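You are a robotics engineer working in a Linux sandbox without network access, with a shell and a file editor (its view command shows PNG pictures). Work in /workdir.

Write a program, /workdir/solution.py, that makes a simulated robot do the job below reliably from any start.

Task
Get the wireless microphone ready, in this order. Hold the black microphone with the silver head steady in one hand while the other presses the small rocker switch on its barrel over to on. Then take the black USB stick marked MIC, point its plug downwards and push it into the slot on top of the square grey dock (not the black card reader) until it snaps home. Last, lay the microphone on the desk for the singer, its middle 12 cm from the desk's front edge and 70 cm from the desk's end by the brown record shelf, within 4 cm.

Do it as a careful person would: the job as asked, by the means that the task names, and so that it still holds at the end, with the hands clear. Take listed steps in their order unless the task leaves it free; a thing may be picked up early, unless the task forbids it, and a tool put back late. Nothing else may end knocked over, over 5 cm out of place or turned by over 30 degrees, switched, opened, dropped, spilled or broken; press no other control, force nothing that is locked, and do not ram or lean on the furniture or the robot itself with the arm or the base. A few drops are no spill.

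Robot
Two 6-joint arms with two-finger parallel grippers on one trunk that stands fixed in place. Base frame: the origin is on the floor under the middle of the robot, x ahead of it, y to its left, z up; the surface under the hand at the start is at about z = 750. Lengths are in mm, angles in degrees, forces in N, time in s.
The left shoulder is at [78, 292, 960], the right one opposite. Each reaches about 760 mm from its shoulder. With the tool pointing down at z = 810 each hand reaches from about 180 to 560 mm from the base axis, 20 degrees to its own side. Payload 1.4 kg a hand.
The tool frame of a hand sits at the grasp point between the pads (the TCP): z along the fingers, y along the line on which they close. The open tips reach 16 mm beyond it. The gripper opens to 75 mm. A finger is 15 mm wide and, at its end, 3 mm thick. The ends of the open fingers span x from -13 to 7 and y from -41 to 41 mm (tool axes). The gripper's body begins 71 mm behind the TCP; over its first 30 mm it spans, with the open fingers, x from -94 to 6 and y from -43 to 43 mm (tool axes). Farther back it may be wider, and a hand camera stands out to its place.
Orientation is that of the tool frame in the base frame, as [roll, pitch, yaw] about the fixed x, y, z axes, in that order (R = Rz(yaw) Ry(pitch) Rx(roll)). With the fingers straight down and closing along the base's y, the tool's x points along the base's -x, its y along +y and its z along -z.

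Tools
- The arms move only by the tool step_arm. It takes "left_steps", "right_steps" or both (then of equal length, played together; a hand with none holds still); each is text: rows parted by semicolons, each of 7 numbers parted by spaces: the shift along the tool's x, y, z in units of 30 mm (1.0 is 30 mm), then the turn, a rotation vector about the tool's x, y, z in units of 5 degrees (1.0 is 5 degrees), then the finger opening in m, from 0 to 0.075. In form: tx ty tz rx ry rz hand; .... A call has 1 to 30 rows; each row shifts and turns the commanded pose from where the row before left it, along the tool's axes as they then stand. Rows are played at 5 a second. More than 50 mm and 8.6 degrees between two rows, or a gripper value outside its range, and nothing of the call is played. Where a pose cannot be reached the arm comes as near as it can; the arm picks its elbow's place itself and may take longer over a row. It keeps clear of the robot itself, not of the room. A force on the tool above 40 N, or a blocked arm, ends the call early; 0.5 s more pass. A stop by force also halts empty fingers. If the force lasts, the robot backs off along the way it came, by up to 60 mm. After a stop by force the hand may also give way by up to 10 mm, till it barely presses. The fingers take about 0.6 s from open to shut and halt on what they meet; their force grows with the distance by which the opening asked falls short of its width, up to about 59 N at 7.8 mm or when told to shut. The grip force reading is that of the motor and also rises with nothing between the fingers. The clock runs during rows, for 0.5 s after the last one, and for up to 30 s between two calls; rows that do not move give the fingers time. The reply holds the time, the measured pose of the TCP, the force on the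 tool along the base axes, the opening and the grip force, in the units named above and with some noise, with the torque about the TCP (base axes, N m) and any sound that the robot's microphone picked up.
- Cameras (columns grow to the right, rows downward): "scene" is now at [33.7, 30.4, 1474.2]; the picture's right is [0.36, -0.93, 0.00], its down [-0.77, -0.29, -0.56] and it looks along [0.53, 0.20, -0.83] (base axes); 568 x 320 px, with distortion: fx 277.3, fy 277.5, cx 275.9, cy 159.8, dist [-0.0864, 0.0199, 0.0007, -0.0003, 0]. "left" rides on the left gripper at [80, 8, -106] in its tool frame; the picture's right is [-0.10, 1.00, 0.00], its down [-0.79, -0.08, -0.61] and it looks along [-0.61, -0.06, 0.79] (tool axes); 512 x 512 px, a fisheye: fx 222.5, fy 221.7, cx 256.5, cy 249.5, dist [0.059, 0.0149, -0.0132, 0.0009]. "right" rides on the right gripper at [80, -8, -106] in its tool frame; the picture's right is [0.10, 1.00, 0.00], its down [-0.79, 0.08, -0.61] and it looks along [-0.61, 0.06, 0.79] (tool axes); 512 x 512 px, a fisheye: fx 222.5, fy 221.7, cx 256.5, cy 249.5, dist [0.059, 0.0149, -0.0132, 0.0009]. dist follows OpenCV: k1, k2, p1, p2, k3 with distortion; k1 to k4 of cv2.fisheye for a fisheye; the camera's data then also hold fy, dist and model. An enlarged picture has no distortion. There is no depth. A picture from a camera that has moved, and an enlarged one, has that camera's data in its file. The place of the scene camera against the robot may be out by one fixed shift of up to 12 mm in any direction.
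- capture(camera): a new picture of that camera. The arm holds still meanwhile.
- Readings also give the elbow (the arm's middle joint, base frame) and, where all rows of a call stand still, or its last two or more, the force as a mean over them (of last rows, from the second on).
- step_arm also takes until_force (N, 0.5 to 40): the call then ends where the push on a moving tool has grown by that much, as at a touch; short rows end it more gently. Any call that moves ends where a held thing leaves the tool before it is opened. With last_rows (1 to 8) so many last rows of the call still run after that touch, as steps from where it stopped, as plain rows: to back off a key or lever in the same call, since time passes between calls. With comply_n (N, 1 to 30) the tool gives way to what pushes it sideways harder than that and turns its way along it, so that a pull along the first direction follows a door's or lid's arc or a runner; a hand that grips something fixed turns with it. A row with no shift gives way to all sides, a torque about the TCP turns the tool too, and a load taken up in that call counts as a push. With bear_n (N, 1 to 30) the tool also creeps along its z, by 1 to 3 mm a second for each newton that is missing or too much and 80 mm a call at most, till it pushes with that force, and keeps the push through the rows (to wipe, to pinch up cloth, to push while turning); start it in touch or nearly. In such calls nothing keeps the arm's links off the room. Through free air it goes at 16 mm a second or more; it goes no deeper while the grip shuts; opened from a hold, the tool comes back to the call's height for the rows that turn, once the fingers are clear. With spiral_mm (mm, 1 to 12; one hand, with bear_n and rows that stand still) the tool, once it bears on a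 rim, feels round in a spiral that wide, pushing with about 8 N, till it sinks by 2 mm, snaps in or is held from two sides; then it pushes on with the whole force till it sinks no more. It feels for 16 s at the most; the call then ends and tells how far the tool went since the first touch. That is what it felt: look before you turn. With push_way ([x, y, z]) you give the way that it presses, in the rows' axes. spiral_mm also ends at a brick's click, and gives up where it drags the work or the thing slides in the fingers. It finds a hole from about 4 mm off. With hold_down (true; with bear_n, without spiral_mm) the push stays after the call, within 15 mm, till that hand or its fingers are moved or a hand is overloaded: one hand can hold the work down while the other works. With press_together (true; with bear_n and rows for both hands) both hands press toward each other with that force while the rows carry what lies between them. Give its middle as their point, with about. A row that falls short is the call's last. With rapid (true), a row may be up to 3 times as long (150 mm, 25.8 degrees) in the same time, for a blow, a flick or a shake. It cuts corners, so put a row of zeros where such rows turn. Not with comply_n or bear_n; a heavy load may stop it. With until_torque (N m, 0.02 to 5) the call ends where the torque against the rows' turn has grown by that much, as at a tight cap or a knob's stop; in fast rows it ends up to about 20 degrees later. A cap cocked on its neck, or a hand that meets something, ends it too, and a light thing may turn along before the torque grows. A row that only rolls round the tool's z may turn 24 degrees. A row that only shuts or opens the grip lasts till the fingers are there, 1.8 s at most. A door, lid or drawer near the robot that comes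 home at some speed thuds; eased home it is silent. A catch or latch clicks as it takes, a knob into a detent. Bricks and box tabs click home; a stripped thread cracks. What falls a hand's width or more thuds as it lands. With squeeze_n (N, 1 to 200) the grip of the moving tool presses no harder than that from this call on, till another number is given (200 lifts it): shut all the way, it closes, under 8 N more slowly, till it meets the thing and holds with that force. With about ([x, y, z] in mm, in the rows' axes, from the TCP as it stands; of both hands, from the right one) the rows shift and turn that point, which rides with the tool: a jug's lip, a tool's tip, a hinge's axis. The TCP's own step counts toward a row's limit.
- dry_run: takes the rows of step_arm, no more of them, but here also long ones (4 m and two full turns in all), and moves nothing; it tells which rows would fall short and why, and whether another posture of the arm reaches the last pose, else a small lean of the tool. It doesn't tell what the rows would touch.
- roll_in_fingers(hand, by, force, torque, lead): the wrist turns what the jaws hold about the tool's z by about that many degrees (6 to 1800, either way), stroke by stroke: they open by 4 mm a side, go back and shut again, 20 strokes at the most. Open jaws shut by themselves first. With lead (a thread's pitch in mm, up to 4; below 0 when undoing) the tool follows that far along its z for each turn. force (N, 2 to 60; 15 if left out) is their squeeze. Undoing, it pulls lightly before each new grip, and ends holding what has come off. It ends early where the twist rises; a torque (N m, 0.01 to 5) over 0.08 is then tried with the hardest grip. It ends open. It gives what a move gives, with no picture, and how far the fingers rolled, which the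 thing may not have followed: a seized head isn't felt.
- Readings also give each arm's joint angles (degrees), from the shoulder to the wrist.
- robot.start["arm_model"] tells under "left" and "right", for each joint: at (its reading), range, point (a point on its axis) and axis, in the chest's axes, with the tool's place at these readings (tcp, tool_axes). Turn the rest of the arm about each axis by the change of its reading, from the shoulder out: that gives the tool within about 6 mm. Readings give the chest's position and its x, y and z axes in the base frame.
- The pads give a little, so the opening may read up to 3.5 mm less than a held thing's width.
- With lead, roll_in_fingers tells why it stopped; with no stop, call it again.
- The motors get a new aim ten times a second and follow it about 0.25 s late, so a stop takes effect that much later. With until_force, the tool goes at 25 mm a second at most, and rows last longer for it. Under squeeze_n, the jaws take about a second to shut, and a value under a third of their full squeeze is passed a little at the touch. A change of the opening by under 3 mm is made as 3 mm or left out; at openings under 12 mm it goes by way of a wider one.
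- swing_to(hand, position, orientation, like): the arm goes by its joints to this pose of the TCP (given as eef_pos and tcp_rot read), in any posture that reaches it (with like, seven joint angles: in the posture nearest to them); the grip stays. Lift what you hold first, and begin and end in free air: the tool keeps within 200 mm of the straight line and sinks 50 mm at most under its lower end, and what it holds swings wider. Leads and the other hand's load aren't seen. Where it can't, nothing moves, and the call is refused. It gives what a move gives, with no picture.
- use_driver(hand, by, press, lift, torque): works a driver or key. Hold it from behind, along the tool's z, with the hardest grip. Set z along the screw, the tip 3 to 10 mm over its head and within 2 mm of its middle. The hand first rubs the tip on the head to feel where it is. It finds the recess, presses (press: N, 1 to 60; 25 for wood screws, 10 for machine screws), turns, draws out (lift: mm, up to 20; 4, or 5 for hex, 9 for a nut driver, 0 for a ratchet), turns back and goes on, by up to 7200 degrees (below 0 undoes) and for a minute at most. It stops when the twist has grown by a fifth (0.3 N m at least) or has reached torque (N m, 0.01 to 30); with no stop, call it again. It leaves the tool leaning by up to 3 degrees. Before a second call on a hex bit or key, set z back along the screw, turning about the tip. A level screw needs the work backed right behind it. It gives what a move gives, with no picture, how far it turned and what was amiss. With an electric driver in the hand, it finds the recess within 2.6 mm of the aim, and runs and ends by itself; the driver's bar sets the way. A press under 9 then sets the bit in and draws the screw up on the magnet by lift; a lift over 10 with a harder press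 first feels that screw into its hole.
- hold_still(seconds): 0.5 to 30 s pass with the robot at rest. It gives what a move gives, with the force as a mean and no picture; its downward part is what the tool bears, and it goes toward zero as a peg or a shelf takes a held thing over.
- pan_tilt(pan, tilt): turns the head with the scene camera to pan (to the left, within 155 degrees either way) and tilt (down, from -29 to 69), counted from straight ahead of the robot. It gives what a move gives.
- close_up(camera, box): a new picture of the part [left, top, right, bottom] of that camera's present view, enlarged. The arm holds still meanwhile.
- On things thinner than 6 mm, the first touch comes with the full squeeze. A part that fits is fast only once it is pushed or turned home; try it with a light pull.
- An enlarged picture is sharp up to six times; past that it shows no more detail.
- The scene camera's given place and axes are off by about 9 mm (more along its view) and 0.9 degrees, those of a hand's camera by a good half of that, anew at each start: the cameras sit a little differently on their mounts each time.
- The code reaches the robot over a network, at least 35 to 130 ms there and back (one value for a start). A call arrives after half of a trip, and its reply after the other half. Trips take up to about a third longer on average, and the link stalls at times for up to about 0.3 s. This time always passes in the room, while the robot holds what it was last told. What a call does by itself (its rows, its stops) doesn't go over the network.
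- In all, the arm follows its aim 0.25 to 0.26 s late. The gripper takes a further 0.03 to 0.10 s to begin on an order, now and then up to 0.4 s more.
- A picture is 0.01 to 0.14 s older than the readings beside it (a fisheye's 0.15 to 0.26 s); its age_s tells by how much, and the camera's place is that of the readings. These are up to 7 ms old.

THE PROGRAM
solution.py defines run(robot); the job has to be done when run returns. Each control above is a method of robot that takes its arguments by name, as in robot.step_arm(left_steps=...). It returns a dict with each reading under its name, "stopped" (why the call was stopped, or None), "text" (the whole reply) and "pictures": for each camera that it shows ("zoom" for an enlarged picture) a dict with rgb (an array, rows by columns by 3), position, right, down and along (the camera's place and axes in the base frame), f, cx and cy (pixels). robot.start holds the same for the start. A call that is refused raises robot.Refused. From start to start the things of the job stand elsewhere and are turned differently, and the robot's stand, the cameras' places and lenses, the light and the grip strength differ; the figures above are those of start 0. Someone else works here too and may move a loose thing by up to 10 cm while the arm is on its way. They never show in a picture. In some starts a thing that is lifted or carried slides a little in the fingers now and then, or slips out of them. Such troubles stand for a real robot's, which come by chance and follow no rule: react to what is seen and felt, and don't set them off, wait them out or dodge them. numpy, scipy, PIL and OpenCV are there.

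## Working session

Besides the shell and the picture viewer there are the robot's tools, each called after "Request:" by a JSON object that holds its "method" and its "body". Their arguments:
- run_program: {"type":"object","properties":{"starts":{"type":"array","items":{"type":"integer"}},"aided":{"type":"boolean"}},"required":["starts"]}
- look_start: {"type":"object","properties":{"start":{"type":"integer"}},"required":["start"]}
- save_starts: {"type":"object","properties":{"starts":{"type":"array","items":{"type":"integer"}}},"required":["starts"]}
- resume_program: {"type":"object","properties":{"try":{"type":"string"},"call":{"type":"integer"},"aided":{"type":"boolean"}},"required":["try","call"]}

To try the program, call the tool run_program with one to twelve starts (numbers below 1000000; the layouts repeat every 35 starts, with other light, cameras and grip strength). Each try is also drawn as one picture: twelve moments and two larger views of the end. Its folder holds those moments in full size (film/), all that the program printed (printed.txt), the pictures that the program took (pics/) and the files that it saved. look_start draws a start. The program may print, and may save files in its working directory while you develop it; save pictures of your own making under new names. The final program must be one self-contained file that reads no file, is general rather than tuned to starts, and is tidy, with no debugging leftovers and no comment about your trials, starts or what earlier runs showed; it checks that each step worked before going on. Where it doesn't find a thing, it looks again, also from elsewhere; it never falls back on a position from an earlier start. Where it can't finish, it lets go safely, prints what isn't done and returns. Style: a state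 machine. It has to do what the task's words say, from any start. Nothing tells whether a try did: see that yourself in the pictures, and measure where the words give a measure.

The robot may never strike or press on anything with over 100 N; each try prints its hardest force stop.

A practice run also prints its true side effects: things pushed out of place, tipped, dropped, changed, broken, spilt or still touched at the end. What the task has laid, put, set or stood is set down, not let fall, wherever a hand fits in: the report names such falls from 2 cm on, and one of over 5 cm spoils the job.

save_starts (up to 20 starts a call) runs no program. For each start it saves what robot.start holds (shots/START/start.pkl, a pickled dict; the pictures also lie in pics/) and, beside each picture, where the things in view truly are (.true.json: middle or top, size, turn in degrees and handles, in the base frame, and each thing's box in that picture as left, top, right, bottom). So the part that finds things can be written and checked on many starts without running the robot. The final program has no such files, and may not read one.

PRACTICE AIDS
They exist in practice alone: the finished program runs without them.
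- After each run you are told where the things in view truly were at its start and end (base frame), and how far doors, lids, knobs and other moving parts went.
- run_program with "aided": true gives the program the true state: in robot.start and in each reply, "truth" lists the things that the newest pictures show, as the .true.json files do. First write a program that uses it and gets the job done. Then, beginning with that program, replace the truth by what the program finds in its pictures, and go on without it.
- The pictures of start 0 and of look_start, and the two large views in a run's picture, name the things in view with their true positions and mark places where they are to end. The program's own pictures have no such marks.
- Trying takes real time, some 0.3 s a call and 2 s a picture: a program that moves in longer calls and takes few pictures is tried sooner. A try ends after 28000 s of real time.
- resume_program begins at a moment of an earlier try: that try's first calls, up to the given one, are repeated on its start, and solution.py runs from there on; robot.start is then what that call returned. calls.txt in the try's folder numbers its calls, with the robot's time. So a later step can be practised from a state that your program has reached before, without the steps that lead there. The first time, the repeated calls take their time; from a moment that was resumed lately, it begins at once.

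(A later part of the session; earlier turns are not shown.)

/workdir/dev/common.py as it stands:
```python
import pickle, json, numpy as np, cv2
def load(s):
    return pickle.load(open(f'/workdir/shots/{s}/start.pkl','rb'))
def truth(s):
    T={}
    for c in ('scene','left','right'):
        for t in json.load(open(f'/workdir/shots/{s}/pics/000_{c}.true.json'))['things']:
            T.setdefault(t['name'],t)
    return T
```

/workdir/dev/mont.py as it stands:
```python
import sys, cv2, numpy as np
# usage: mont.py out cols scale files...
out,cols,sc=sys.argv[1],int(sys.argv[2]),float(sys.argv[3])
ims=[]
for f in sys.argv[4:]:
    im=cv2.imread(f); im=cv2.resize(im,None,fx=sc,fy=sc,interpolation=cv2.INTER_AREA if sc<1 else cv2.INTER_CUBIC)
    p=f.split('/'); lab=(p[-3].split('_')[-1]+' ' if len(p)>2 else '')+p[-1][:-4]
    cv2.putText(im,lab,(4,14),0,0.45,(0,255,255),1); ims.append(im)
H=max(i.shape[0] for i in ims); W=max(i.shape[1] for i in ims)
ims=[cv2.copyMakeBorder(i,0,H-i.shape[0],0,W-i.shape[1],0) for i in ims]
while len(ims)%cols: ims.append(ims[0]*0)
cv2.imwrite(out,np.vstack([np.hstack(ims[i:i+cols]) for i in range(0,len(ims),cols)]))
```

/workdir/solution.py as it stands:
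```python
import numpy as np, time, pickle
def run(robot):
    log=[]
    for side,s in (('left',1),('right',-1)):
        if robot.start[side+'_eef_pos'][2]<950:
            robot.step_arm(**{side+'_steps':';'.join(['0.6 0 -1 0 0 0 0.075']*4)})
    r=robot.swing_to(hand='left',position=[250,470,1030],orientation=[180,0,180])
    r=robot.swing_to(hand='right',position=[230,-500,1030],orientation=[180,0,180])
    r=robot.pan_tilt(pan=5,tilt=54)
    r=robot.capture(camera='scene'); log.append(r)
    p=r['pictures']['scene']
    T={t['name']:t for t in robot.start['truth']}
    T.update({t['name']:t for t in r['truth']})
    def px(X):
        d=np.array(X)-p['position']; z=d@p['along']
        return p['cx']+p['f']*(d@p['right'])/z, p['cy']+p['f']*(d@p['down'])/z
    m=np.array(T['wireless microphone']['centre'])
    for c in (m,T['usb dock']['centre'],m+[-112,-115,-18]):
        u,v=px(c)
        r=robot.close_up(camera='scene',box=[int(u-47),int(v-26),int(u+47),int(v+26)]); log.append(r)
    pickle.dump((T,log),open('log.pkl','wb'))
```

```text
truly, at the end (base frame, mm): wireless microphone middle [487.0, 66.0, 772.0], turned -135.0 degrees; usb dock middle [545.0, -115.0, 764.0], turned -157.0 degrees; volume slider middle [303.0, -482.0, 813.0], slid to 22.0 (shut 0.0, open 44.0); first octave e key middle [251.0, -550.0, 799.0], turned to -0.0 degrees (shut 0.0, open 3.0); first octave d key middle [270.0, -532.0, 799.0], turned to -0.0 degrees (shut 0.0, open 3.0); first octave f key middle [236.0, -563.0, 799.0], turned to -0.0 degrees (shut 0.0, open 3.0); first octave c key middle [287.0, -513.0, 799.0], turned to -0.0 degrees (shut 0.0, open 3.0); first octave d sharp key middle [282.0, -564.0, 804.0], turned to -0.0 degrees (shut 0.0, open 3.0); first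 octave c sharp key middle [302.0, -544.0, 804.0], turned to -0.0 degrees (shut 0.0, open 3.0); first octave g key middle [220.0, -583.0, 799.0], turned to -0.0 degrees (shut 0.0, open 3.0); first octave f sharp key middle [253.0, -595.0, 804.0], turned to -0.0 degrees (shut 0.0, open 3.0); first octave g sharp key middle [234.0, -615.0, 804.0], turned to -0.0 degrees (shut 0.0, open 3.0); first octave a key middle [202.0, -601.0, 799.0], turned to -0.0 degrees (shut 0.0, open 3.0); midi keyboard power switch middle [347.0, -525.0, 808.0], turned to 10.0 degrees (shut -10.0, open 10.0); first octave a sharp key middle [215.0, -634.0, 804.0], turned to -0.0 degrees (shut 0.0, open 3.0); first octave b key middle [183.0, -619.0, 799.0], turned to -0.0 degrees (shut 0.0, open 3.0)
truly, parts that move: pitch wheel turns from -40 (shut) to 40 (open) degrees: -0 at the start, -0 to -0 on the way, -0 at the end; modulation wheel turns from 0 (shut) to 80 (open) degrees: -0 at the start, -0 to -0 on the way, -0 at the end; volume slider slides from 0 (shut) to 44 (open) mm: 22 at the start, 22 to 22 on the way, 22 at the end; first octave e key turns from 0 (shut) to 3 (open) degrees: -0 at the start, -0 to -0 on the way, -0 at the end; first octave d key turns from 0 (shut) to 3 (open) degrees: -0 at the start, -0 to -0 on the way, -0 at the end; first octave f key turns from 0 (shut) to 3 (open) degrees: -0 at the start, -0 to -0 on the way, -0 at the end; first octave d sharp key turns from 0 (shut) to 3 (open) degrees: -0 at the start, -0 to -0 on the way, -0 at the end; first octave c key turns from 0 (shut) to 3 (open) degrees: -0 at the start, -0 to -0 on the way, -0 at the end

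start 8: the program ran to its end; ended at 5 s after 7 calls; force stops 0; side effects: none; picture: runs/005_start8/film.png
truly, at the start (base frame, mm): wireless microphone middle [557.0, 66.0, 772.0], turned -135.0 degrees; usb dock middle [612.0, -121.0, 767.0], turned 176.0 degrees; desk front top [173.0, -385.0, 750.0], turned -135.0 degrees; microphone receiver middle [445.0, -49.0, 754.0], turned -135.0 degrees; pitch wheel middle [417.0, -438.0, 790.0], turned to -0.0 degrees (shut -40.0, open 40.0)
truly, at the end (base frame, mm): wireless microphone middle [557.0, 66.0, 772.0], turned -135.0 degrees; usb dock middle [612.0, -121.0, 767.0], turned 176.0 degrees; desk front top [173.0, -385.0, 750.0], turned -135.0 degrees; first octave f key middle [307.0, -563.0, 799.0], turned to -0.0 degrees (shut 0.0, open 3.0); first octave g key middle [291.0, -583.0, 799.0], turned to -0.0 degrees (shut 0.0, open 3.0); first octave e key middle [322.0, -550.0, 799.0], turned to -0.0 degrees (shut 0.0, open 3.0); first octave a key middle [273.0, -601.0, 799.0], turned to -0.0 degrees (shut 0.0, open 3.0); first octave d key middle [341.0, -532.0, 799.0], turned to -0.0 degrees (shut 0.0, open 3.0); first octave b key middle [254.0, -619.0, 799.0], turned to -0.0 degrees (shut 0.0, open 3.0); volume slider middle [374.0, -482.0, 813.0], slid to 22.0 (shut 0.0, open 44.0); first octave f sharp key middle [324.0, -595.0, 804.0], turned to -0.0 degrees (shut 0.0, open 3.0); first octave g sharp key middle [305.0, -615.0, 804.0], turned to -0.0 degrees (shut 0.0, open 3.0); first octave c key middle [358.0, -513.0, 799.0], turned to -0.0 degrees (shut 0.0, open 3.0); first octave d sharp key middle [353.0, -564.0, 804.0], turned to -0.0 degrees (shut 0.0,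 open 3.0); second octave c key middle [242.0, -634.0, 799.0], turned to -0.0 degrees (shut 0.0, open 3.0); first octave a sharp key middle [286.0, -634.0, 804.0], turned to -0.0 degrees (shut 0.0, open 3.0)
truly, parts that move: pitch wheel turns from -40 (shut) to 40 (open) degrees: -0 at the start, -0 to -0 on the way, -0 at the end; first octave f key turns from 0 (shut) to 3 (open) degrees: -0 at the start, -0 to -0 on the way, -0 at the end; first octave g key turns from 0 (shut) to 3 (open) degrees: -0 at the start, -0 to -0 on the way, -0 at the end; first octave e key turns from 0 (shut) to 3 (open) degrees: -0 at the start, -0 to -0 on the way, -0 at the end; first octave a key turns from 0 (shut) to 3 (open) degrees: -0 at the start, -0 to -0 on the way, -0 at the end; first octave d key turns from 0 (shut) to 3 (open) degrees: -0 at the start, -0 to -0 on the way, -0 at the end; first octave b key turns from 0 (shut) to 3 (open) degrees: -0 at the start, -0 to -0 on the way, -0 at the end; first octave f sharp key turns from 0 (shut) to 3 (open) degrees: -0 at the start, -0 to -0 on the way, -0 at the end

start 9: the program ran to its end; ended at 5 s after 7 calls; force stops 0; side effects: none; picture: runs/005_start9/film.png
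truly, at the start (base frame, mm): wireless microphone middle [487.0, 66.0, 772.0], turned -135.0 degrees; usb dock middle [551.0, -107.0, 767.0], turned 165.0 degrees; microphone receiver middle [375.0, -49.0, 754.0], turned -135.0 degrees; usb stick middle [510.0, -275.0, 754.0], turned -65.0 degrees; pitch wheel middle [347.0, -438.0, 790.0], turned to -0.0 degrees (shut -40.0, open 40.0); modulation wheel middle [326.0, -460.0, 790.0], turned to -0.0 degrees (shut 0.0, open 80.0); volume slider middle [303.0, -482.0, 813.0], slid to 22.0 (shut 0.0, open 44.0); usb stick middle [550.0, -295.0, 754.0], turned -57.0 degrees; octave down button middle [390.0, -480.0, 807.0], slid to -0.0 (shut 0.0, open 2.0); octave up button middle [369.0, -502.0, 807.0], slid to -0.0 (shut 0.0, open 2.0); usb stick middle [546.0, -341.0, 754.0], turned -35.0 degrees; first octave c key middle [287.0, -513.0, 799.0], turned to -0.0 degrees (shut 0.0, open 3.0); card reader middle [587.0, -21.0, 763.0], turned -134.0 degrees; usb stick middle [526.0, -386.0, 754.0], turned -73.0 degrees; midi keyboard power switch middle [347.0, -525.0, 808.0], turned to 10.0 degrees (shut -10.0, open 10.0); first octave d key middle [270.0, -532.0, 799.0], turned to -0.0 degrees (shut 0.0, open 3.0)
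truly, at the end (base frame, mm): wireless microphone middle [487.0, 66.0, 772.0], turned -135.0 degrees; usb dock middle [551.0, -107.0, 767.0], turned 165.0 degrees; volume slider middle [303.0, -482.0, 813.0], slid to 22.0 (shut 0.0, open 44.0); first octave e key middle [251.0, -550.0, 799.0], turned to -0.0 degrees (shut 0.0, open 3.0); first octave d key middle [270.0, -532.0, 799.0], turned to -0.0 degrees (shut 0.0, open 3.0); first octave f key middle [236.0, -563.0, 799.0], turned to -0.0 degrees (shut 0.0, open 3.0); first octave d sharp key middle [282.0, -564.0, 804.0], turned to -0.0 degrees (shut 0.0, open 3.0); first octave c key middle [287.0, -513.0, 799.0], turned to -0.0 degrees (shut 0.0, open 3.0); first octave c sharp key middle [302.0, -544.0, 804.0], turned to -0.0 degrees (shut 0.0, open 3.0); first octave g key middle [220.0, -583.0, 799.0], turned to -0.0 degrees (shut 0.0, open 3.0); first octave f sharp key middle [253.0, -595.0, 804.0], turned to -0.0 degrees (shut 0.0, open 3.0); first octave g sharp key middle [234.0, -615.0, 804.0], turned to -0.0 degrees (shut 0.0, open 3.0); first octave a key middle [202.0, -601.0, 799.0], turned to -0.0 degrees (shut 0.0, open 3.0); midi keyboard power switch middle [347.0, -525.0, 808.0], turned to 10.0 degrees (shut -10.0, open 10.0); first octave a sharp key middle [215.0, -634.0, 804.0], turned to -0.0 degrees (shut 0.0, open 3.0); first octave b key middle [183.0, -619.0, 799.0], turned to -0.0 degrees (shut 0.0, open 3.0)
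truly, parts that move: pitch wheel turns from -40 (shut) to 40 (open) degrees: -0 at the start, -0 to -0 on the way, -0 at the end; modulation wheel turns from 0 (shut) to 80 (open) degrees: -0 at the start, -0 to -0 on the way, -0 at the end; volume slider slides from 0 (shut) to 44 (open) mm: 22 at the start, 22 to 22 on the way, 22 at the end; octave down button slides from 0 (shut) to 2 (open) mm: -0 at the start, -0 to -0 on the way, -0 at the end; octave up button slides from 0 (shut) to 2 (open) mm: -0 at the start, -0 to -0 on the way, -0 at the end; first octave c key turns from 0 (shut) to 3 (open) degrees: -0 at the start, -0 to -0 on the way, -0 at the end; midi keyboard power switch turns from -10 (shut) to 10 (open) degrees: 10 at the start, 10 to 10 on the way, 10 at the end; first octave d key turns from 0 (shut) to 3 (open) degrees: -0 at the start, -0 to -0 on the way, -0 at the end

start 10: the program ran to its end; ended at 5 s after 8 calls; force stops 0; side effects: none; picture: runs/005_start10/film.png
truly, at the start (base frame, mm): wireless microphone middle [522.0, 101.0, 772.0], turned -135.0 degrees; microphone switch middle [516.0, 124.0, 787.0], turned to -10.0 degrees (shut -10.0, open 10.0); usb dock middle [549.0, -119.0, 764.0], turned -49.0 degrees; pitch wheel middle [382.0, -403.0, 790.0], turned to -0.0 degrees (shut -40.0, open 40.0); modulation wheel middle [361.0, -425.0, 790.0], turned to -0.0 degrees (shut 0.0, open 80.0); octave down button middle [425.0, -445.0, 807.0], slid to -0.0 (shut 0.0, open 2.0); volume slider middle [338.0, -447.0, 813.0], slid to 22.0 (shut 0.0, open 44.0); octave up button middle [405.0, -466.0, 807.0], slid to -0.0 (shut 0.0, open 2.0); usb stick middle [545.0, -240.0, 754.0], turned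 -65.0 degrees; midi keyboard power switch middle [382.0, -489.0, 808.0], turned to 10.0 degrees (shut -10.0, open 10.0); usb stick middle [561.0, -351.0, 754.0], turned -73.0 degrees; first octave c key middle [322.0, -477.0, 799.0], turned to -0.0 degrees (shut 0.0, open 3.0); usb stick middle [582.0, -306.0, 754.0], turned -35.0 degrees; usb stick middle [585.0, -259.0, 754.0], turned -57.0 degrees; first octave c sharp key middle [338.0, -508.0, 804.0], turned to -0.0 degrees (shut 0.0, open 3.0); first octave d key middle [305.0, -497.0, 799.0], turned to -0.0 degrees (shut 0.0, open 3.0)
truly, at the end (base frame, mm): wireless microphone middle [522.0, 101.0, 772.0], turned -135.0 degrees; usb dock middle [549.0, -119.0, 764.0], turned -49.0 degrees; first octave g key middle [255.0, -547.0, 799.0], turned to -0.0 degrees (shut 0.0, open 3.0); first octave f key middle [272.0, -528.0, 799.0], turned to -0.0 degrees (shut 0.0, open 3.0); first octave a key middle [237.0, -566.0, 799.0], turned to -0.0 degrees (shut 0.0, open 3.0); first octave f sharp key middle [289.0, -559.0, 804.0], turned to -0.0 degrees (shut 0.0, open 3.0); first octave g sharp key middle [270.0, -579.0, 804.0], turned to -0.0 degrees (shut 0.0, open 3.0); first octave e key middle [286.0, -515.0, 799.0], turned to -0.0 degrees (shut 0.0, open 3.0); first octave b key middle [219.0, -584.0, 799.0], turned to -0.0 degrees (shut 0.0, open 3.0); first octave a sharp key middle [251.0, -599.0, 804.0], turned to -0.0 degrees (shut 0.0, open 3.0); first octave d sharp key middle [318.0, -529.0, 804.0], turned to -0.0 degrees (shut 0.0, open 3.0); first octave d key middle [305.0, -497.0, 799.0], turned to -0.0 degrees (shut 0.0, open 3.0); second octave c key middle [206.0, -598.0, 799.0], turned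 to -0.0 degrees (shut 0.0, open 3.0); second octave c sharp key middle [222.0, -629.0, 804.0], turned to -0.0 degrees (shut 0.0, open 3.0); first octave c sharp key middle [338.0, -508.0, 804.0], turned to -0.0 degrees (shut 0.0, open 3.0); first octave c key middle [322.0, -477.0, 799.0], turned to -0.0 degrees (shut 0.0, open 3.0)
truly, parts that move: microphone switch turns from -10 (shut) to 10 (open) degrees: -10 at the start, -10 to -10 on the way, -10 at the end; pitch wheel turns from -40 (shut) to 40 (open) degrees: -0 at the start, -0 to -0 on the way, -0 at the end; modulation wheel turns from 0 (shut) to 80 (open) degrees: -0 at the start, -0 to -0 on the way, -0 at the end; octave down button slides from 0 (shut) to 2 (open) mm: -0 at the start, -0 to -0 on the way, -0 at the end; volume slider slides from 0 (shut) to 44 (open) mm: 22 at the start, 22 to 22 on the way, 22 at the end; octave up button slides from 0 (shut) to 2 (open) mm: -0 at the start, -0 to -0 on the way, -0 at the end; midi keyboard power switch turns from -10 (shut) to 10 (open) degrees: 10 at the start, 10 to 10 on the way, 10 at the end; first octave c key turns from 0 (shut) to 3 (open) degrees: -0 at the start, -0 to -0 on the way, -0 at the end

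start 11: the program ran to its end; ended at 5 s after 8 calls; force stops 0; side effects: none; picture: runs/005_start11/film.png
truly, at the start (base frame, mm): wireless microphone middle [487.0, 137.0, 772.0], turned -135.0 degrees; microphone switch middle [481.0, 159.0, 787.0], turned to -10.0 degrees (shut -10.0, open 10.0); usb dock middle [522.0, -14.0, 780.0], turned -130.0 degrees; pitch wheel middle [347.0, -368.0, 790.0], turned to -0.0 degrees (shut -40.0, open 40.0); octave down button middle [390.0, -409.0, 807.0], slid to -0.0 (shut 0.0, open 2.0); modulation wheel middle [326.0, -389.0, 790.0], turned to -0.0 degrees (shut 0.0, open 80.0); octave up button middle [369.0, -431.0, 807.0], slid to -0.0 (shut 0.0, open 2.0); volume slider middle [303.0, -412.0, 813.0], slid to 22.0 (shut 0.0, open 44.0); midi keyboard power switch middle [347.0, -454.0, 808.0], turned to 10.0 degrees (shut -10.0, open 10.0); usb stick middle [526.0, -316.0, 754.0], turned -73.0 degrees; usb stick middle [510.0, -204.0, 754.0], turned -65.0 degrees; first octave c key middle [287.0, -442.0, 799.0], turned to -0.0 degrees (shut 0.0, open 3.0); usb stick middle [546.0, -270.0, 754.0], turned -35.0 degrees; usb stick middle [550.0, -224.0, 754.0], turned -57.0 degrees; first octave c sharp key middle [302.0, -473.0, 804.0], turned to -0.0 degrees (shut 0.0, open 3.0); first octave d key middle [270.0, -462.0, 799.0], turned to -0.0 degrees (shut 0.0, open 3.0)
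truly, at the end (base frame, mm): wireless microphone middle [487.0, 137.0, 772.0], turned -135.0 degrees; usb dock middle [522.0, -14.0, 780.0], turned -130.0 degrees; first octave f sharp key middle [253.0, -524.0, 804.0], turned to -0.0 degrees (shut 0.0, open 3.0); first octave g sharp key middle [234.0, -544.0, 804.0], turned to -0.0 degrees (shut 0.0, open 3.0); first octave f key middle [236.0, -493.0, 799.0], turned to -0.0 degrees (shut 0.0, open 3.0); first octave d sharp key middle [282.0, -494.0, 804.0], turned to -0.0 degrees (shut 0.0, open 3.0); first octave g key middle [220.0, -512.0, 799.0], turned to -0.0 degrees (shut 0.0, open 3.0); first octave e key middle [251.0, -480.0, 799.0], turned to -0.0 degrees (shut 0.0, open 3.0); first octave a key middle [202.0, -531.0, 799.0], turned to -0.0 degrees (shut 0.0, open 3.0); first octave a sharp key middle [215.0, -564.0, 804.0], turned to -0.0 degrees (shut 0.0, open 3.0); first octave d key middle [270.0, -462.0, 799.0], turned to -0.0 degrees (shut 0.0, open 3.0); first octave c sharp key middle [302.0, -473.0, 804.0], turned to -0.0 degrees (shut 0.0, open 3.0); first octave b key middle [183.0, -548.0, 799.0], turned to -0.0 degrees (shut 0.0, open 3.0); first octave c key middle [287.0, -442.0, 799.0], turned to -0.0 degrees (shut 0.0, open 3.0); volume slider middle [303.0, -412.0, 813.0], slid to 22.0 (shut 0.0, open 44.0); second octave c key middle [171.0, -563.0, 799.0], turned to -0.0 degrees (shut 0.0, open 3.0)
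truly, parts that move: microphone switch turns from -10 (shut) to 10 (open) degrees: -10 at the start, -10 to -10 on the way, -10 at the end; pitch wheel turns from -40 (shut) to 40 (open) degrees: -0 at the start, -0 to -0 on the way, -0 at the end; octave down button slides from 0 (shut) to 2 (open) mm: -0 at the start, -0 to -0 on the way, -0 at the end; modulation wheel turns from 0 (shut) to 80 (open) degrees: -0 at the start, -0 to -0 on the way, -0 at the end; octave up button slides from 0 (shut) to 2 (open) mm: -0 at the start, -0 to -0 on the way, -0 at the end; volume slider slides from 0 (shut) to 44 (open) mm: 22 at the start, 22 to 22 on the way, 22 at the end; midi keyboard power switch turns from -10 (shut) to 10 (open) degrees: 10 at the start, 10 to 10 on the way, 10 at the end; first octave c key turns from 0 (shut) to 3 (open) degrees: -0 at the start, -0 to -0 on the way, -0 at the end

start 12: the program ran to its end; ended at 6 s after 8 calls; force stops 0; side effects: none; picture: runs/005_start12/film.png
truly, at the start (base frame, mm): wireless microphone middle [487.0, 137.0, 772.0], turned -135.0 degrees; microphone switch middle [481.0, 159.0, 787.0], turned to -10.0 degrees (shut -10.0, open 10.0); usb dock middle [545.0, -43.0, 764.0], turned -39.0 degrees; pitch wheel middle [347.0, -368.0, 790.0], turned to -0.0 degrees (shut -40.0, open 40.0); octave down button middle [390.0, -409.0, 807.0], slid to -0.0 (shut 0.0, open 2.0); modulation wheel middle [326.0, -389.0, 790.0], turned to -0.0 degrees (shut 0.0, open 80.0); octave up button middle [369.0, -431.0, 807.0], slid to -0.0 (shut 0.0, open 2.0); volume slider middle [303.0, -412.0, 813.0], slid to 22.0 (shut 0.0, open 44.0); midi keyboard power switch middle [347.0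, -454.0, 808.0], turned to 10.0 degrees (shut -10.0, open 10.0); usb stick middle [526.0, -316.0, 754.0], turned -73.0 degrees; usb stick middle [510.0, -204.0, 754.0], turned -65.0 degrees; first octave c key middle [287.0, -442.0, 799.0], turned to -0.0 degrees (shut 0.0, open 3.0); usb stick middle [546.0, -270.0, 754.0], turned -35.0 degrees; first octave c sharp key middle [302.0, -473.0, 804.0], turned to -0.0 degrees (shut 0.0, open 3.0); usb stick middle [550.0, -224.0, 754.0], turned -57.0 degrees; first octave d key middle [270.0, -462.0, 799.0], turned to -0.0 degrees (shut 0.0, open 3.0)
truly, at the end (base frame, mm): wireless microphone middle [487.0, 137.0, 772.0], turned -135.0 degrees; usb dock middle [545.0, -43.0, 764.0], turned -39.0 degrees; first octave f sharp key middle [253.0, -524.0, 804.0], turned to -0.0 degrees (shut 0.0, open 3.0); first octave g sharp key middle [234.0, -544.0, 804.0], turned to -0.0 degrees (shut 0.0, open 3.0); first octave g key middle [220.0, -512.0, 799.0], turned to -0.0 degrees (shut 0.0, open 3.0); first octave a sharp key middle [215.0, -564.0, 804.0], turned to -0.0 degrees (shut 0.0, open 3.0); first octave f key middle [236.0, -493.0, 799.0], turned to -0.0 degrees (shut 0.0, open 3.0); first octave a key middle [202.0, -531.0, 799.0], turned to -0.0 degrees (shut 0.0, open 3.0); first octave d sharp key middle [282.0, -494.0, 804.0], turned to -0.0 degrees (shut 0.0, open 3.0); first octave e key middle [251.0, -480.0, 799.0], turned to -0.0 degrees (shut 0.0, open 3.0); first octave b key middle [183.0, -548.0, 799.0], turned to -0.0 degrees (shut 0.0, open 3.0); first octave d key middle [270.0, -462.0, 799.0], turned to -0.0 degrees (shut 0.0, open 3.0); second octave c key middle [171.0, -563.0, 799.0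], turned to -0.0 degrees (shut 0.0, open 3.0); first octave c sharp key middle [302.0, -473.0, 804.0], turned to -0.0 degrees (shut 0.0, open 3.0); second octave c sharp key middle [186.0, -594.0, 804.0], turned to -0.0 degrees (shut 0.0, open 3.0); first octave c key middle [287.0, -442.0, 799.0], turned to -0.0 degrees (shut 0.0, open 3.0)
truly, parts that move: microphone switch turns from -10 (shut) to 10 (open) degrees: -10 at the start, -10 to -10 on the way, -10 at the end; pitch wheel turns from -40 (shut) to 40 (open) degrees: -0 at the start, -0 to -0 on the way, -0 at the end; octave down button slides from 0 (shut) to 2 (open) mm: -0 at the start, -0 to -0 on the way, -0 at the end; modulation wheel turns from 0 (shut) to 80 (open) degrees: -0 at the start, -0 to -0 on the way, -0 at the end; octave up button slides from 0 (shut) to 2 (open) mm: -0 at the start, -0 to -0 on the way, -0 at the end; volume slider slides from 0 (shut) to 44 (open) mm: 22 at the start, 22 to 22 on the way, 22 at the end; midi keyboard power switch turns from -10 (shut) to 10 (open) degrees: 10 at the start, 10 to 10 on the way, 10 at the end; first octave c key turns from 0 (shut) to 3 (open) degrees: -0 at the start, -0 to -0 on the way, -0 at the end
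```

```bash
cd /workdir; python3 dev/mont.py dev/v.png 3 1.0 $(for s in 1 2 3 4 5 6 7 8 9 10 11 12; do ls runs/005_start$s/pics/*zoom.png | sed -n 2p; done); python3 dev/mont.py dev/v2.png 4 0.6 $(for s in 1 2 3 5 7 11; do ls runs/005_start$s/pics/*zoom.png | sed -n '1p;3p'; done)
```

```text
(no output)
```

View /workdir/dev/v.png

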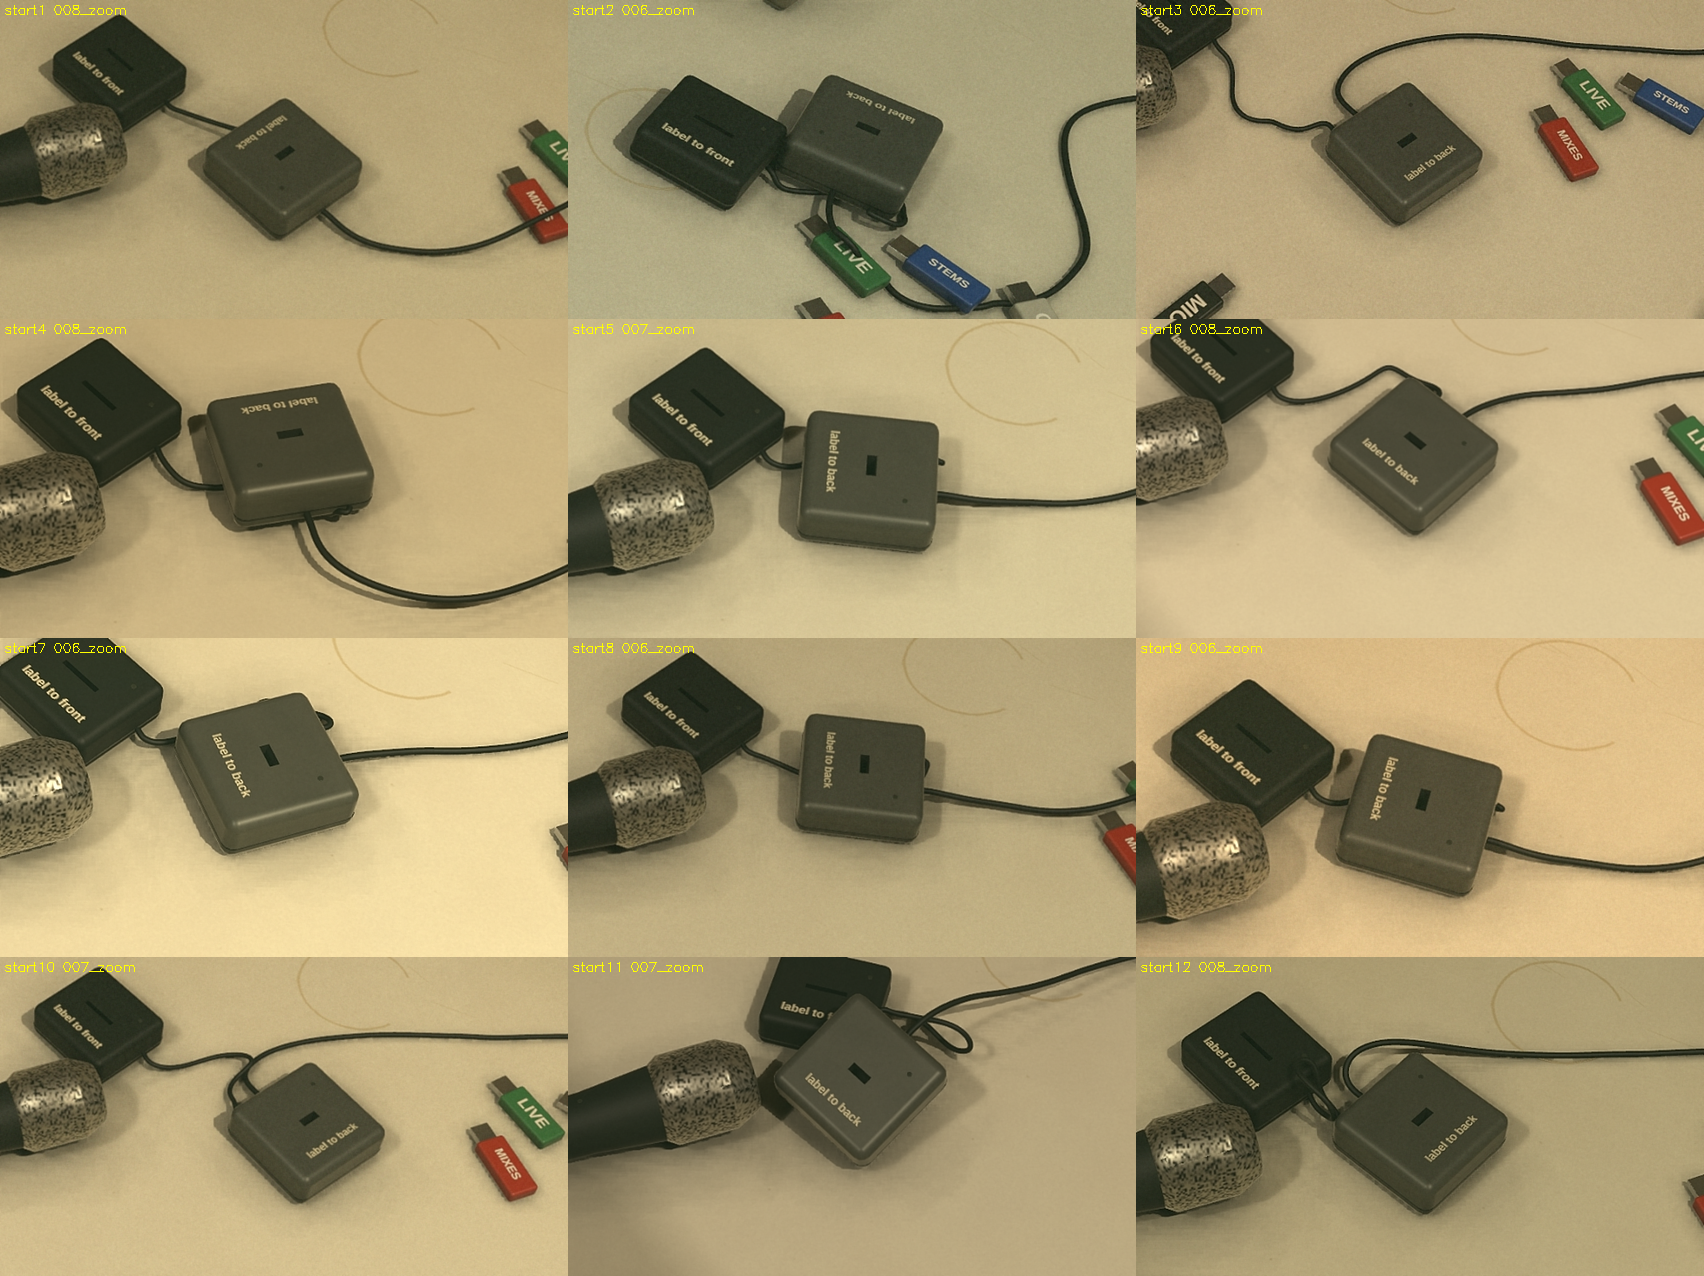

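View /workdir/dev/v2.png

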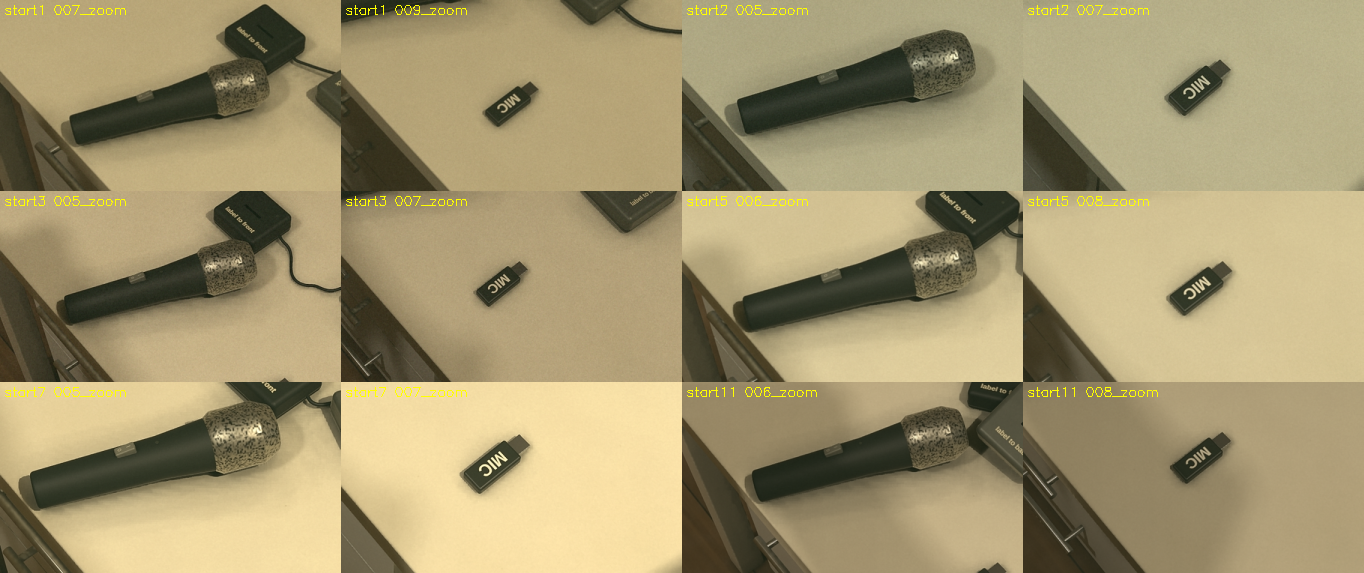

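```bash
cd /workdir
cat > dev/ik.py <<'E'
import numpy as np
LO=np.array([-148,-88,2,-88,2,-118.]); HI=np.array([173,118,175,88,178,118.])
FA=np.hypot(245,60); FB=np.arctan2(60,245)
def ik(side,p,R):
    """joints (deg, right-arm convention) or None"""
    x,z=R[:,0],R[:,2]
    W=p-166.3*z-44*x-np.array([60,300*side,960])
    q1=np.arctan2(W[1],W[0]); e=np.array([np.cos(q1),np.sin(q1),0]); n=np.array([-e[1],e[0],0]); up=np.array([0,0,1.])
    zo=z@n; d=z-zo*n; d/=np.linalg.norm(d)
    q5=np.degrees(np.arcsin(zo))
    P=W-74.1*d; r=P@e-20; h=P[2]; L=np.hypot(r,h)
    c=(264**2+FA**2-L*L)/(2*264*FA)
    if abs(c)>1: return None
    g=np.arccos(c); a=np.arctan2(h,r)+np.arccos((264**2+L*L-FA**2)/(2*264*L))
    f=a-(np.pi-g)-FB
    q2=90-np.degrees(a); q3=np.degrees(a-f); q4=np.degrees(f-np.arctan2(d[2],d@e)); q4=(q4+180)%360-180
    x0=np.cross(n,d); y0=np.cross(z,x0)
    q6=np.degrees(np.arctan2(x@y0,x@x0))
    return np.array([np.degrees(q1),q2,q3,q4,90+q5,q6])
def margin(q):
    if q is None: return -99
    m=np.minimum(q-LO,HI-q); m[2]=min(m[2],q[2]-14)
    return m.min()
E
python3 - <<'E'
import sys; sys.path.insert(0,'dev')
from common import *; from kin import *; from ik import *
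np.set_printoptions(precision=1,suppress=True,linewidth=200)
d=load(0)
for side,sg in (('left',1),('right',-1)):
    k=Kin(d,side); q=np.array([20,30,70,40,60,35.]); p,R=k.fk(np.radians(q)); print(ik(sg,p,R))
up=np.array([0,0,1.])
for s in range(35):
    T=truth(s); c=np.array(T['usb dock']['centre']); yaw=T['usb dock']['yaw']; out=''
    for sg in (1,-1):
      for kside in range(4):
        az=np.radians(yaw+90+90*kside); h=np.array([np.cos(az),np.sin(az),0])
        ok=[]
        for lean in range(0,61,5):
            l=np.radians(lean); z=-up*np.cos(l)-h*np.sin(l); x=h*np.cos(l)-up*np.sin(l)  # camera on the low side
            R=np.column_stack([x,np.cross(z,x),z])
            m=min(margin(ik(sg,c+[0,0,dz],R)) for dz in (40,75))
            if m>8: ok.append(lean)
        out+=(f'{ok[0]:2d}-{ok[-1]:2d} ' if ok else '  .   ')
      out+='| '
    print(f'{s:2d}',c[:2],f'{yaw:5.0f}',out)
E
```

```text
[-20.   30.   70.1  40.   60.  -35. ]
[ 20.  30.  70.  40. 120.  35.]
 0 [638. -63.]    92 60-60   .     .     .   | 40-60   .     .     .   | 
 1 [623. -89.]   133   .     .     .   55-60 | 35-60   .     .     .   | 
 2 [ 673. -338.]    60   .     .     .     .   | 35-60   .     .     .   | 
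 3 [ 522. -137.]   -49   .   40-60   .     .   |   .    0-60  5-60  0- 5 | 
 4 [635. -47.]   106   .     .     .     .   | 40-60   .     .     .   | 
 5 [586. -74.]   178   .     .     .   50-60 | 45-60   .     .   25-60 | 
 6 [523. -62.]  -132   .     .   30-60   .   |  0- 0   .   15-60 15-60 | 
 7 [ 545. -115.]  -157   .     .   45-60   .   |   .     .     .   15-60 | 
 8 [ 612. -121.]   176   .     .     .     .   | 60-60   .     .   30-60 | 
 9 [ 551. -107.]   165   .     .     .   45-60 | 15-60   .     .   15-60 | 
10 [ 549. -119.]   -49   .   40-60   .     .   |   .   15-60 15-60  0- 0 | 
11 [522. -14.]  -130   .     .   25-60   .   |   .     .   35-60 20-60 | 
12 [545. -43.]   -39   .   30-60   .     .   |   .   30-60 20-60   .   | 
13 [ 593. -174.]    63 60-60   .     .     .   | 20-60 25-60   .     .   | 
14 [ 554. -121.]    -4   .   50-60   .     .   |  0- 0 15-60 15-60   .   | 
15 [ 604. -103.]    90 60-60   .     .     .   | 25-60   .     .     .   | 
16 [620. -54.]   -90   .     .   55-60   .   |   .     .   35-60   .   | 
17 [ 599. -108.]    18 60-60   .     .     .   |   .   25-60   .     .   | 
18 [605. -49.]   -61   .   45-60   .     .   |   .     .   30-60   .   | 
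19 [574. -12.]   177   .     .   55-60 35-60 | 45-60   .     .   30-60 | 
20 [ 570. -195.]    29 60-60   .     .     .   | 15-60 15-60  0- 0   .   | 
21 [531. -66.]  -152   .     .   30-60   .   |   .     .     .   15-60 | 
22 [530. -35.]   159   .     .     .   25-60 | 20-60   .     .   20-60 | 
23 [609. -98.]   170   .     .     .   55-60 | 45-60   .     .   30-60 | 
24 [578. -81.]   -47   .   40-60   .     .   |   .   45-60 25-60   .   | 
25 [ 559. -120.]   -33   .   45-60   .     .   |   .   15-60 15-60   .   | 
26 [545. -50.]  -102   .     .   35-60   .   |   .     .   20-60 20-60 | 
27 [523. -71.]  -141   .     .   30-60   .   |  0- 5   .   15-60 10-60 | 
28 [598. -44.]   -52   .   40-60   .     .   |   .     .   30-60   .   | 
29 [608. -56.]   -43   .   45-60   .     .   |   .     .   35-60   .   | 
30 [ 574. -134.]   -52   .   50-60   .     .   |   .   30-60 20-60   .   | 
31 [519. -89.]   -46   .   30-60   .     .   |   .    5-60 10-60  0-10 | 
32 [ 598. -115.]    15 60-60   .     .     .   |   .   25-60   .     .   | 
33 [ 612. -122.]    14   .     .     .     .   |   .   25-60   .     .   | 
34 [587. -83.]    74 45-60   .     .     .   | 30-60 30-60   .     .   | 
```

```bash
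cd /workdir; cat > dev/xlib.py <<'E'
import numpy as np, pickle, time
from scipy.spatial.transform import Rotation as Rot
np.set_printoptions(precision=1,suppress=True,linewidth=200)
UP=np.array([0,0,1.])
def rv(v): return Rot.from_rotvec(v).as_matrix()
def hz(a): a=np.radians(a); return np.array([np.cos(a),np.sin(a),0])
def tool(az,lean):
    h=hz(az); l=np.radians(lean); z=-UP*np.cos(l)-h*np.sin(l); x=h*np.cos(l)-UP*np.sin(l)
    return np.column_stack([x,np.cross(z,x),z])
class X:
    def __init__(s,robot):
        s.robot=robot; s.r=robot.start; s.open={'left':75,'right':75}; s.log=[]; s.T={}; s.up(s.r)
        for h in s.open: s.open[h]=75 if s.r[h+'_finger_force']<3 else 0
    def up(s,r):
        if 'left_eef_pos' in r: s.r=r
        for t in r.get('truth',[]): s.T[t['name']]=t
        return r
    def pose(s,h): return np.array(s.r[h+'_eef_pos']),Rot.from_euler('xyz',s.r[h+'_tcp_rot'],degrees=True).as_matrix()
    def extra(s,r):
        std=('t:','eef_pos','tcp_rot','ft_force','moment','_opening','finger_force','joint angles','elbow','chest','head pan','joints allow')
        return [l for l in r['text'].split('\n') if not any(k in l[:30] for k in std[1:]) and not l.startswith('t:')]
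    def move(s,h,p,R=None,op=None,step=40,n=None,**kw):
        p0,R0=s.pose(h); R=R0 if R is None else R
        if op is not None: s.open[h]=op
        w=Rot.from_matrix(R0.T@R).as_rotvec(); d=np.array(p)-p0
        n=n or int(max(1,np.ceil(np.linalg.norm(d)/step),np.ceil(np.degrees(np.linalg.norm(w))/8)))
        rows=[' '.join(f'{v:.4f}' for v in [*((R0@rv(w*i/n)).T@d/n/30),*(np.degrees(w)/n/5),s.open[h]/1000]) for i in range(n)]
        for i in range(0,n,30):
            r=s.up(s.robot.step_arm(**{h+'_steps':';'.join(rows[i:i+30])},**kw))
            if s.extra(r) or r['stopped']: print(h,s.extra(r),r['stopped'])
        return r
    def grip(s,h,op,n=3,**kw):
        s.open[h]=op; r=s.up(s.robot.step_arm(**{h+'_steps':';'.join([f'0 0 0 0 0 0 {op/1000}']*n)},**kw)); print('grip',h,r[h+'_opening'],r[h+'_finger_force'],s.extra(r)); return r
    def swing(s,h,p,R):
        return s.up(s.robot.swing_to(hand=h,position=list(map(float,p)),orientation=Rot.from_matrix(R).as_euler('xyz',degrees=True).tolist()))
    def cap(s,c,tag=''):
        r=s.robot.capture(camera=c); s.up(r); s.log.append((tag,c,r['pictures'][c],dict(s.r,pictures=None),r.get('truth'))); return r['pictures'][c]
    def zoom(s,c,box,tag=''):
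        r=s.robot.close_up(camera=c,box=[int(v) for v in box]); s.up(r); s.log.append((tag,c+'z',r['pictures']['zoom'],dict(s.r,pictures=None),r.get('truth'))); return r['pictures']['zoom']
    def save(s): pickle.dump((s.T,s.log),open('log.pkl','wb'))
    def park(s):
        for h in ('left','right'):
            p,R=s.pose(h)
            if p[2]<950: s.move(h,p+[-70,0,120])
        s.swing('left',[250,470,1030],tool(180,0)); s.swing('right',[230,-500,1030],tool(180,0))
def px(p,X):
    d=np.array(X)-p['position']; x,y,z=d@p['right'],d@p['down'],d@p['along']
    if p.get('model')=='fisheye':
        r=np.hypot(x,y); t=np.arctan2(r,z); k=p['dist']; t=t*(1+k[0]*t**2+k[1]*t**4+k[2]*t**6+k[3]*t**8); return p['cx']+p['f']*t*x/r,p['cy']+p['fy']*t*y/r
    return p['cx']+p['f']*x/z,p['cy']+p['f']*y/z
def box(uv,w,h=None): h=h or w; return [uv[0]-w/2,uv[1]-h/2,uv[0]+w/2,uv[1]+h/2]
E
cat > dev/e1.py <<'E'
def run(robot):
    x=X(robot); x.park(); x.up(robot.pan_tilt(pan=5,tilt=54))
    m=np.array(x.T['wireless microphone']['centre']); st=m+[-112,-116,-18]
    x.swing('left',st+[0,0,90],tool(135,0))
    p=x.cap('left','stick'); x.zoom('left',box(px(p,st),170),'stick')
    x.zoom('left',box((256,300),250),'fingers')
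    x.grip('left',0); x.cap('left','closed'); x.zoom('left',box((256,260),150),'closed')
    x.grip('left',35); x.zoom('left',box((256,260),150),'35')
    d=np.array(x.T['usb dock']['centre'])
    x.swing('right',d+[0,0,90],tool(182,45))
    p=x.cap('right','dock'); x.zoom('right',box(px(p,d),170),'dock')
    p=x.cap('scene'); x.zoom('scene',box(px(p,x.pose('left')[0]+[0,0,70]),230,130))
    x.zoom('scene',box(px(p,x.pose('right')[0]+[-50,0,50]),230,130))
    x.save()
E
cat dev/xlib.py dev/e1.py > solution.py
```

```text
(no output)
```

Request:
{"method": "run_program", "body": {"starts": [0], "aided": true}}

```text
start 0: the program crashed; ended at 10 s after 14 calls; force stops 0; side effects: none; picture: runs/006_start0/film.png
truly, at the start (base frame, mm): wireless microphone middle [557.0, 137.0, 772.0], turned -135.0 degrees; microphone switch middle [552.0, 159.0, 787.0], turned to -10.0 degrees (shut -10.0, open 10.0); usb dock middle [638.0, -63.0, 766.0], turned 92.0 degrees; desk front top [173.0, -315.0, 750.0], turned -135.0 degrees; pitch wheel middle [417.0, -368.0, 790.0], turned to -0.0 degrees (shut -40.0, open 40.0); modulation wheel middle [396.0, -389.0, 790.0], turned to -0.0 degrees (shut 0.0, open 80.0); volume slider middle [374.0, -412.0, 813.0], slid to 22.0 (shut 0.0, open 44.0); octave down button middle [461.0, -409.0, 807.0], slid to -0.0 (shut 0.0, open 2.0); octave up button middle [440.0, -431.0, 807.0], slid to -0.0 (shut 0.0, open 2.0); first octave c key middle [358.0, -442.0, 799.0], turned to -0.0 degrees (shut 0.0, open 3.0); midi keyboard power switch middle [418.0, -454.0, 808.0], turned to 10.0 degrees (shut -10.0, open 10.0); first octave d key middle [341.0, -462.0, 799.0], turned to -0.0 degrees (shut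 0.0, open 3.0); first octave c sharp key middle [373.0, -473.0, 804.0], turned to -0.0 degrees (shut 0.0, open 3.0); first octave e key middle [322.0, -480.0, 799.0], turned to -0.0 degrees (shut 0.0, open 3.0); first octave d sharp key middle [353.0, -494.0, 804.0], turned to -0.0 degrees (shut 0.0, open 3.0); first octave f key middle [307.0, -493.0, 799.0], turned to -0.0 degrees (shut 0.0, open 3.0)
truly, at the end (base frame, mm): wireless microphone middle [557.0, 137.0, 772.0], turned -135.0 degrees; microphone switch middle [552.0, 159.0, 787.0], turned to -10.0 degrees (shut -10.0, open 10.0); usb dock middle [638.0, -63.0, 766.0], turned 92.0 degrees; desk front top [173.0, -315.0, 750.0], turned -135.0 degrees; microphone receiver middle [445.0, 21.0, 754.0], turned -135.0 degrees; reader cord middle [622.0, -37.0, 755.0]; card reader middle [658.0, 50.0, 763.0], turned -136.0 degrees; first octave b key middle [254.0, -548.0, 799.0], turned to -0.0 degrees (shut 0.0, open 3.0); first octave a key middle [273.0, -531.0, 799.0], turned to -0.0 degrees (shut 0.0, open 3.0); second octave c key middle [242.0, -563.0, 799.0], turned to -0.0 degrees (shut 0.0, open 3.0); first octave g key middle [291.0, -512.0, 799.0], turned to -0.0 degrees (shut 0.0, open 3.0); first octave a sharp key middle [286.0, -564.0, 804.0], turned to -0.0 degrees (shut 0.0, open 3.0); first octave g sharp key middle [305.0, -544.0, 804.0], turned to -0.0 degrees (shut 0.0, open 3.0); second octave d key middle [224.0, -583.0, 799.0], turned to -0.0 degrees (shut 0.0, open 3.0); second octave c sharp key middle [257.0, -594.0, 804.0], turned to -0.0 degrees (shut 0.0, open 3.0); first octave f key middle [307.0, -493.0, 799.0], turned to -0.0 degrees (shut 0.0, open 3.0)
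truly, parts that move: microphone switch turns from -10 (shut) to 10 (open) degrees: -10 at the start, -10 to -10 on the way, -10 at the end; pitch wheel turns from -40 (shut) to 40 (open) degrees: -0 at the start, -0 to -0 on the way, -0 at the end; modulation wheel turns from 0 (shut) to 80 (open) degrees: -0 at the start, -0 to -0 on the way, -0 at the end; volume slider slides from 0 (shut) to 44 (open) mm: 22 at the start, 22 to 22 on the way, 22 at the end; octave down button slides from 0 (shut) to 2 (open) mm: -0 at the start, -0 to -0 on the way, -0 at the end; octave up button slides from 0 (shut) to 2 (open) mm: -0 at the start, -0 to -0 on the way, -0 at the end; first octave c key turns from 0 (shut) to 3 (open) degrees: -0 at the start, -0 to -0 on the way, -0 at the end; midi keyboard power switch turns from -10 (shut) to 10 (open) degrees: 10 at the start, 10 to 10 on the way, 10 at the end
grip left 0.0 39.7 ['left_mean force: [-3.04, 2.43, -0.31]', 'right_mean force: [0.49, -0.29, -1.84]']
grip left 35.0 0.1 ['left_mean force: [-2.97, 1.94, 0.02]', 'right_mean force: [0.61, -0.1, -1.74]']
Traceback (most recent call last):
  File "solution.py", line 61, in run
    x.swing('right',d+[0,0,90],tool(182,45))
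    ~~~~~~~^^^^^^^^^^^^^^^^^^^^^^^^^^^^^^^^^
  File "solution.py", line 35, in swing
    return s.up(s.robot.swing_to(hand=h,position=list(map(float,p)),orientation=Rot.from_matrix(R).as_euler('xyz',degrees=True).tolist()))
                ~~~~~~~~~~~~~~~~^^^^^^^^^^^^^^^^^^^^^^^^^^^^^^^^^^^^^^^^^^^^^^^^^^^^^^^^^^^^^^^^^^^^^^^^^^^^^^^^^^^^^^^^^^^^^^^^^^^^^^^^^
Refused: it found no way there; nothing moved
```

```bash
cd /workdir; ls runs/006_start0/pics/*.png; python3 dev/mont.py dev/v.png 3 1.0 $(ls runs/006_start0/pics/*.png | tail -n +4); cd dev; python3 -c "
from xlib import *; from ik import *
for dz in (40,60,75,90):
  print(ik(-1,np.array([638,-63,766+dz]),tool(182,45)))"
```

```text
runs/006_start0/pics/000_left.png
runs/006_start0/pics/000_right.png
runs/006_start0/pics/000_scene.png
runs/006_start0/pics/007_left.png
runs/006_start0/pics/008_zoom.png
runs/006_start0/pics/009_zoom.png
runs/006_start0/pics/011_left.png
runs/006_start0/pics/012_zoom.png
runs/006_start0/pics/014_zoom.png
[25.5 62.1 58.8 16.6 73.7 17.1]
[25.5 60.4 57.3 19.7 73.7 17.1]
[25.5 59.4 55.9 22.2 73.7 17.1]
[25.5 58.5 54.1 24.9 73.7 17.1]
```

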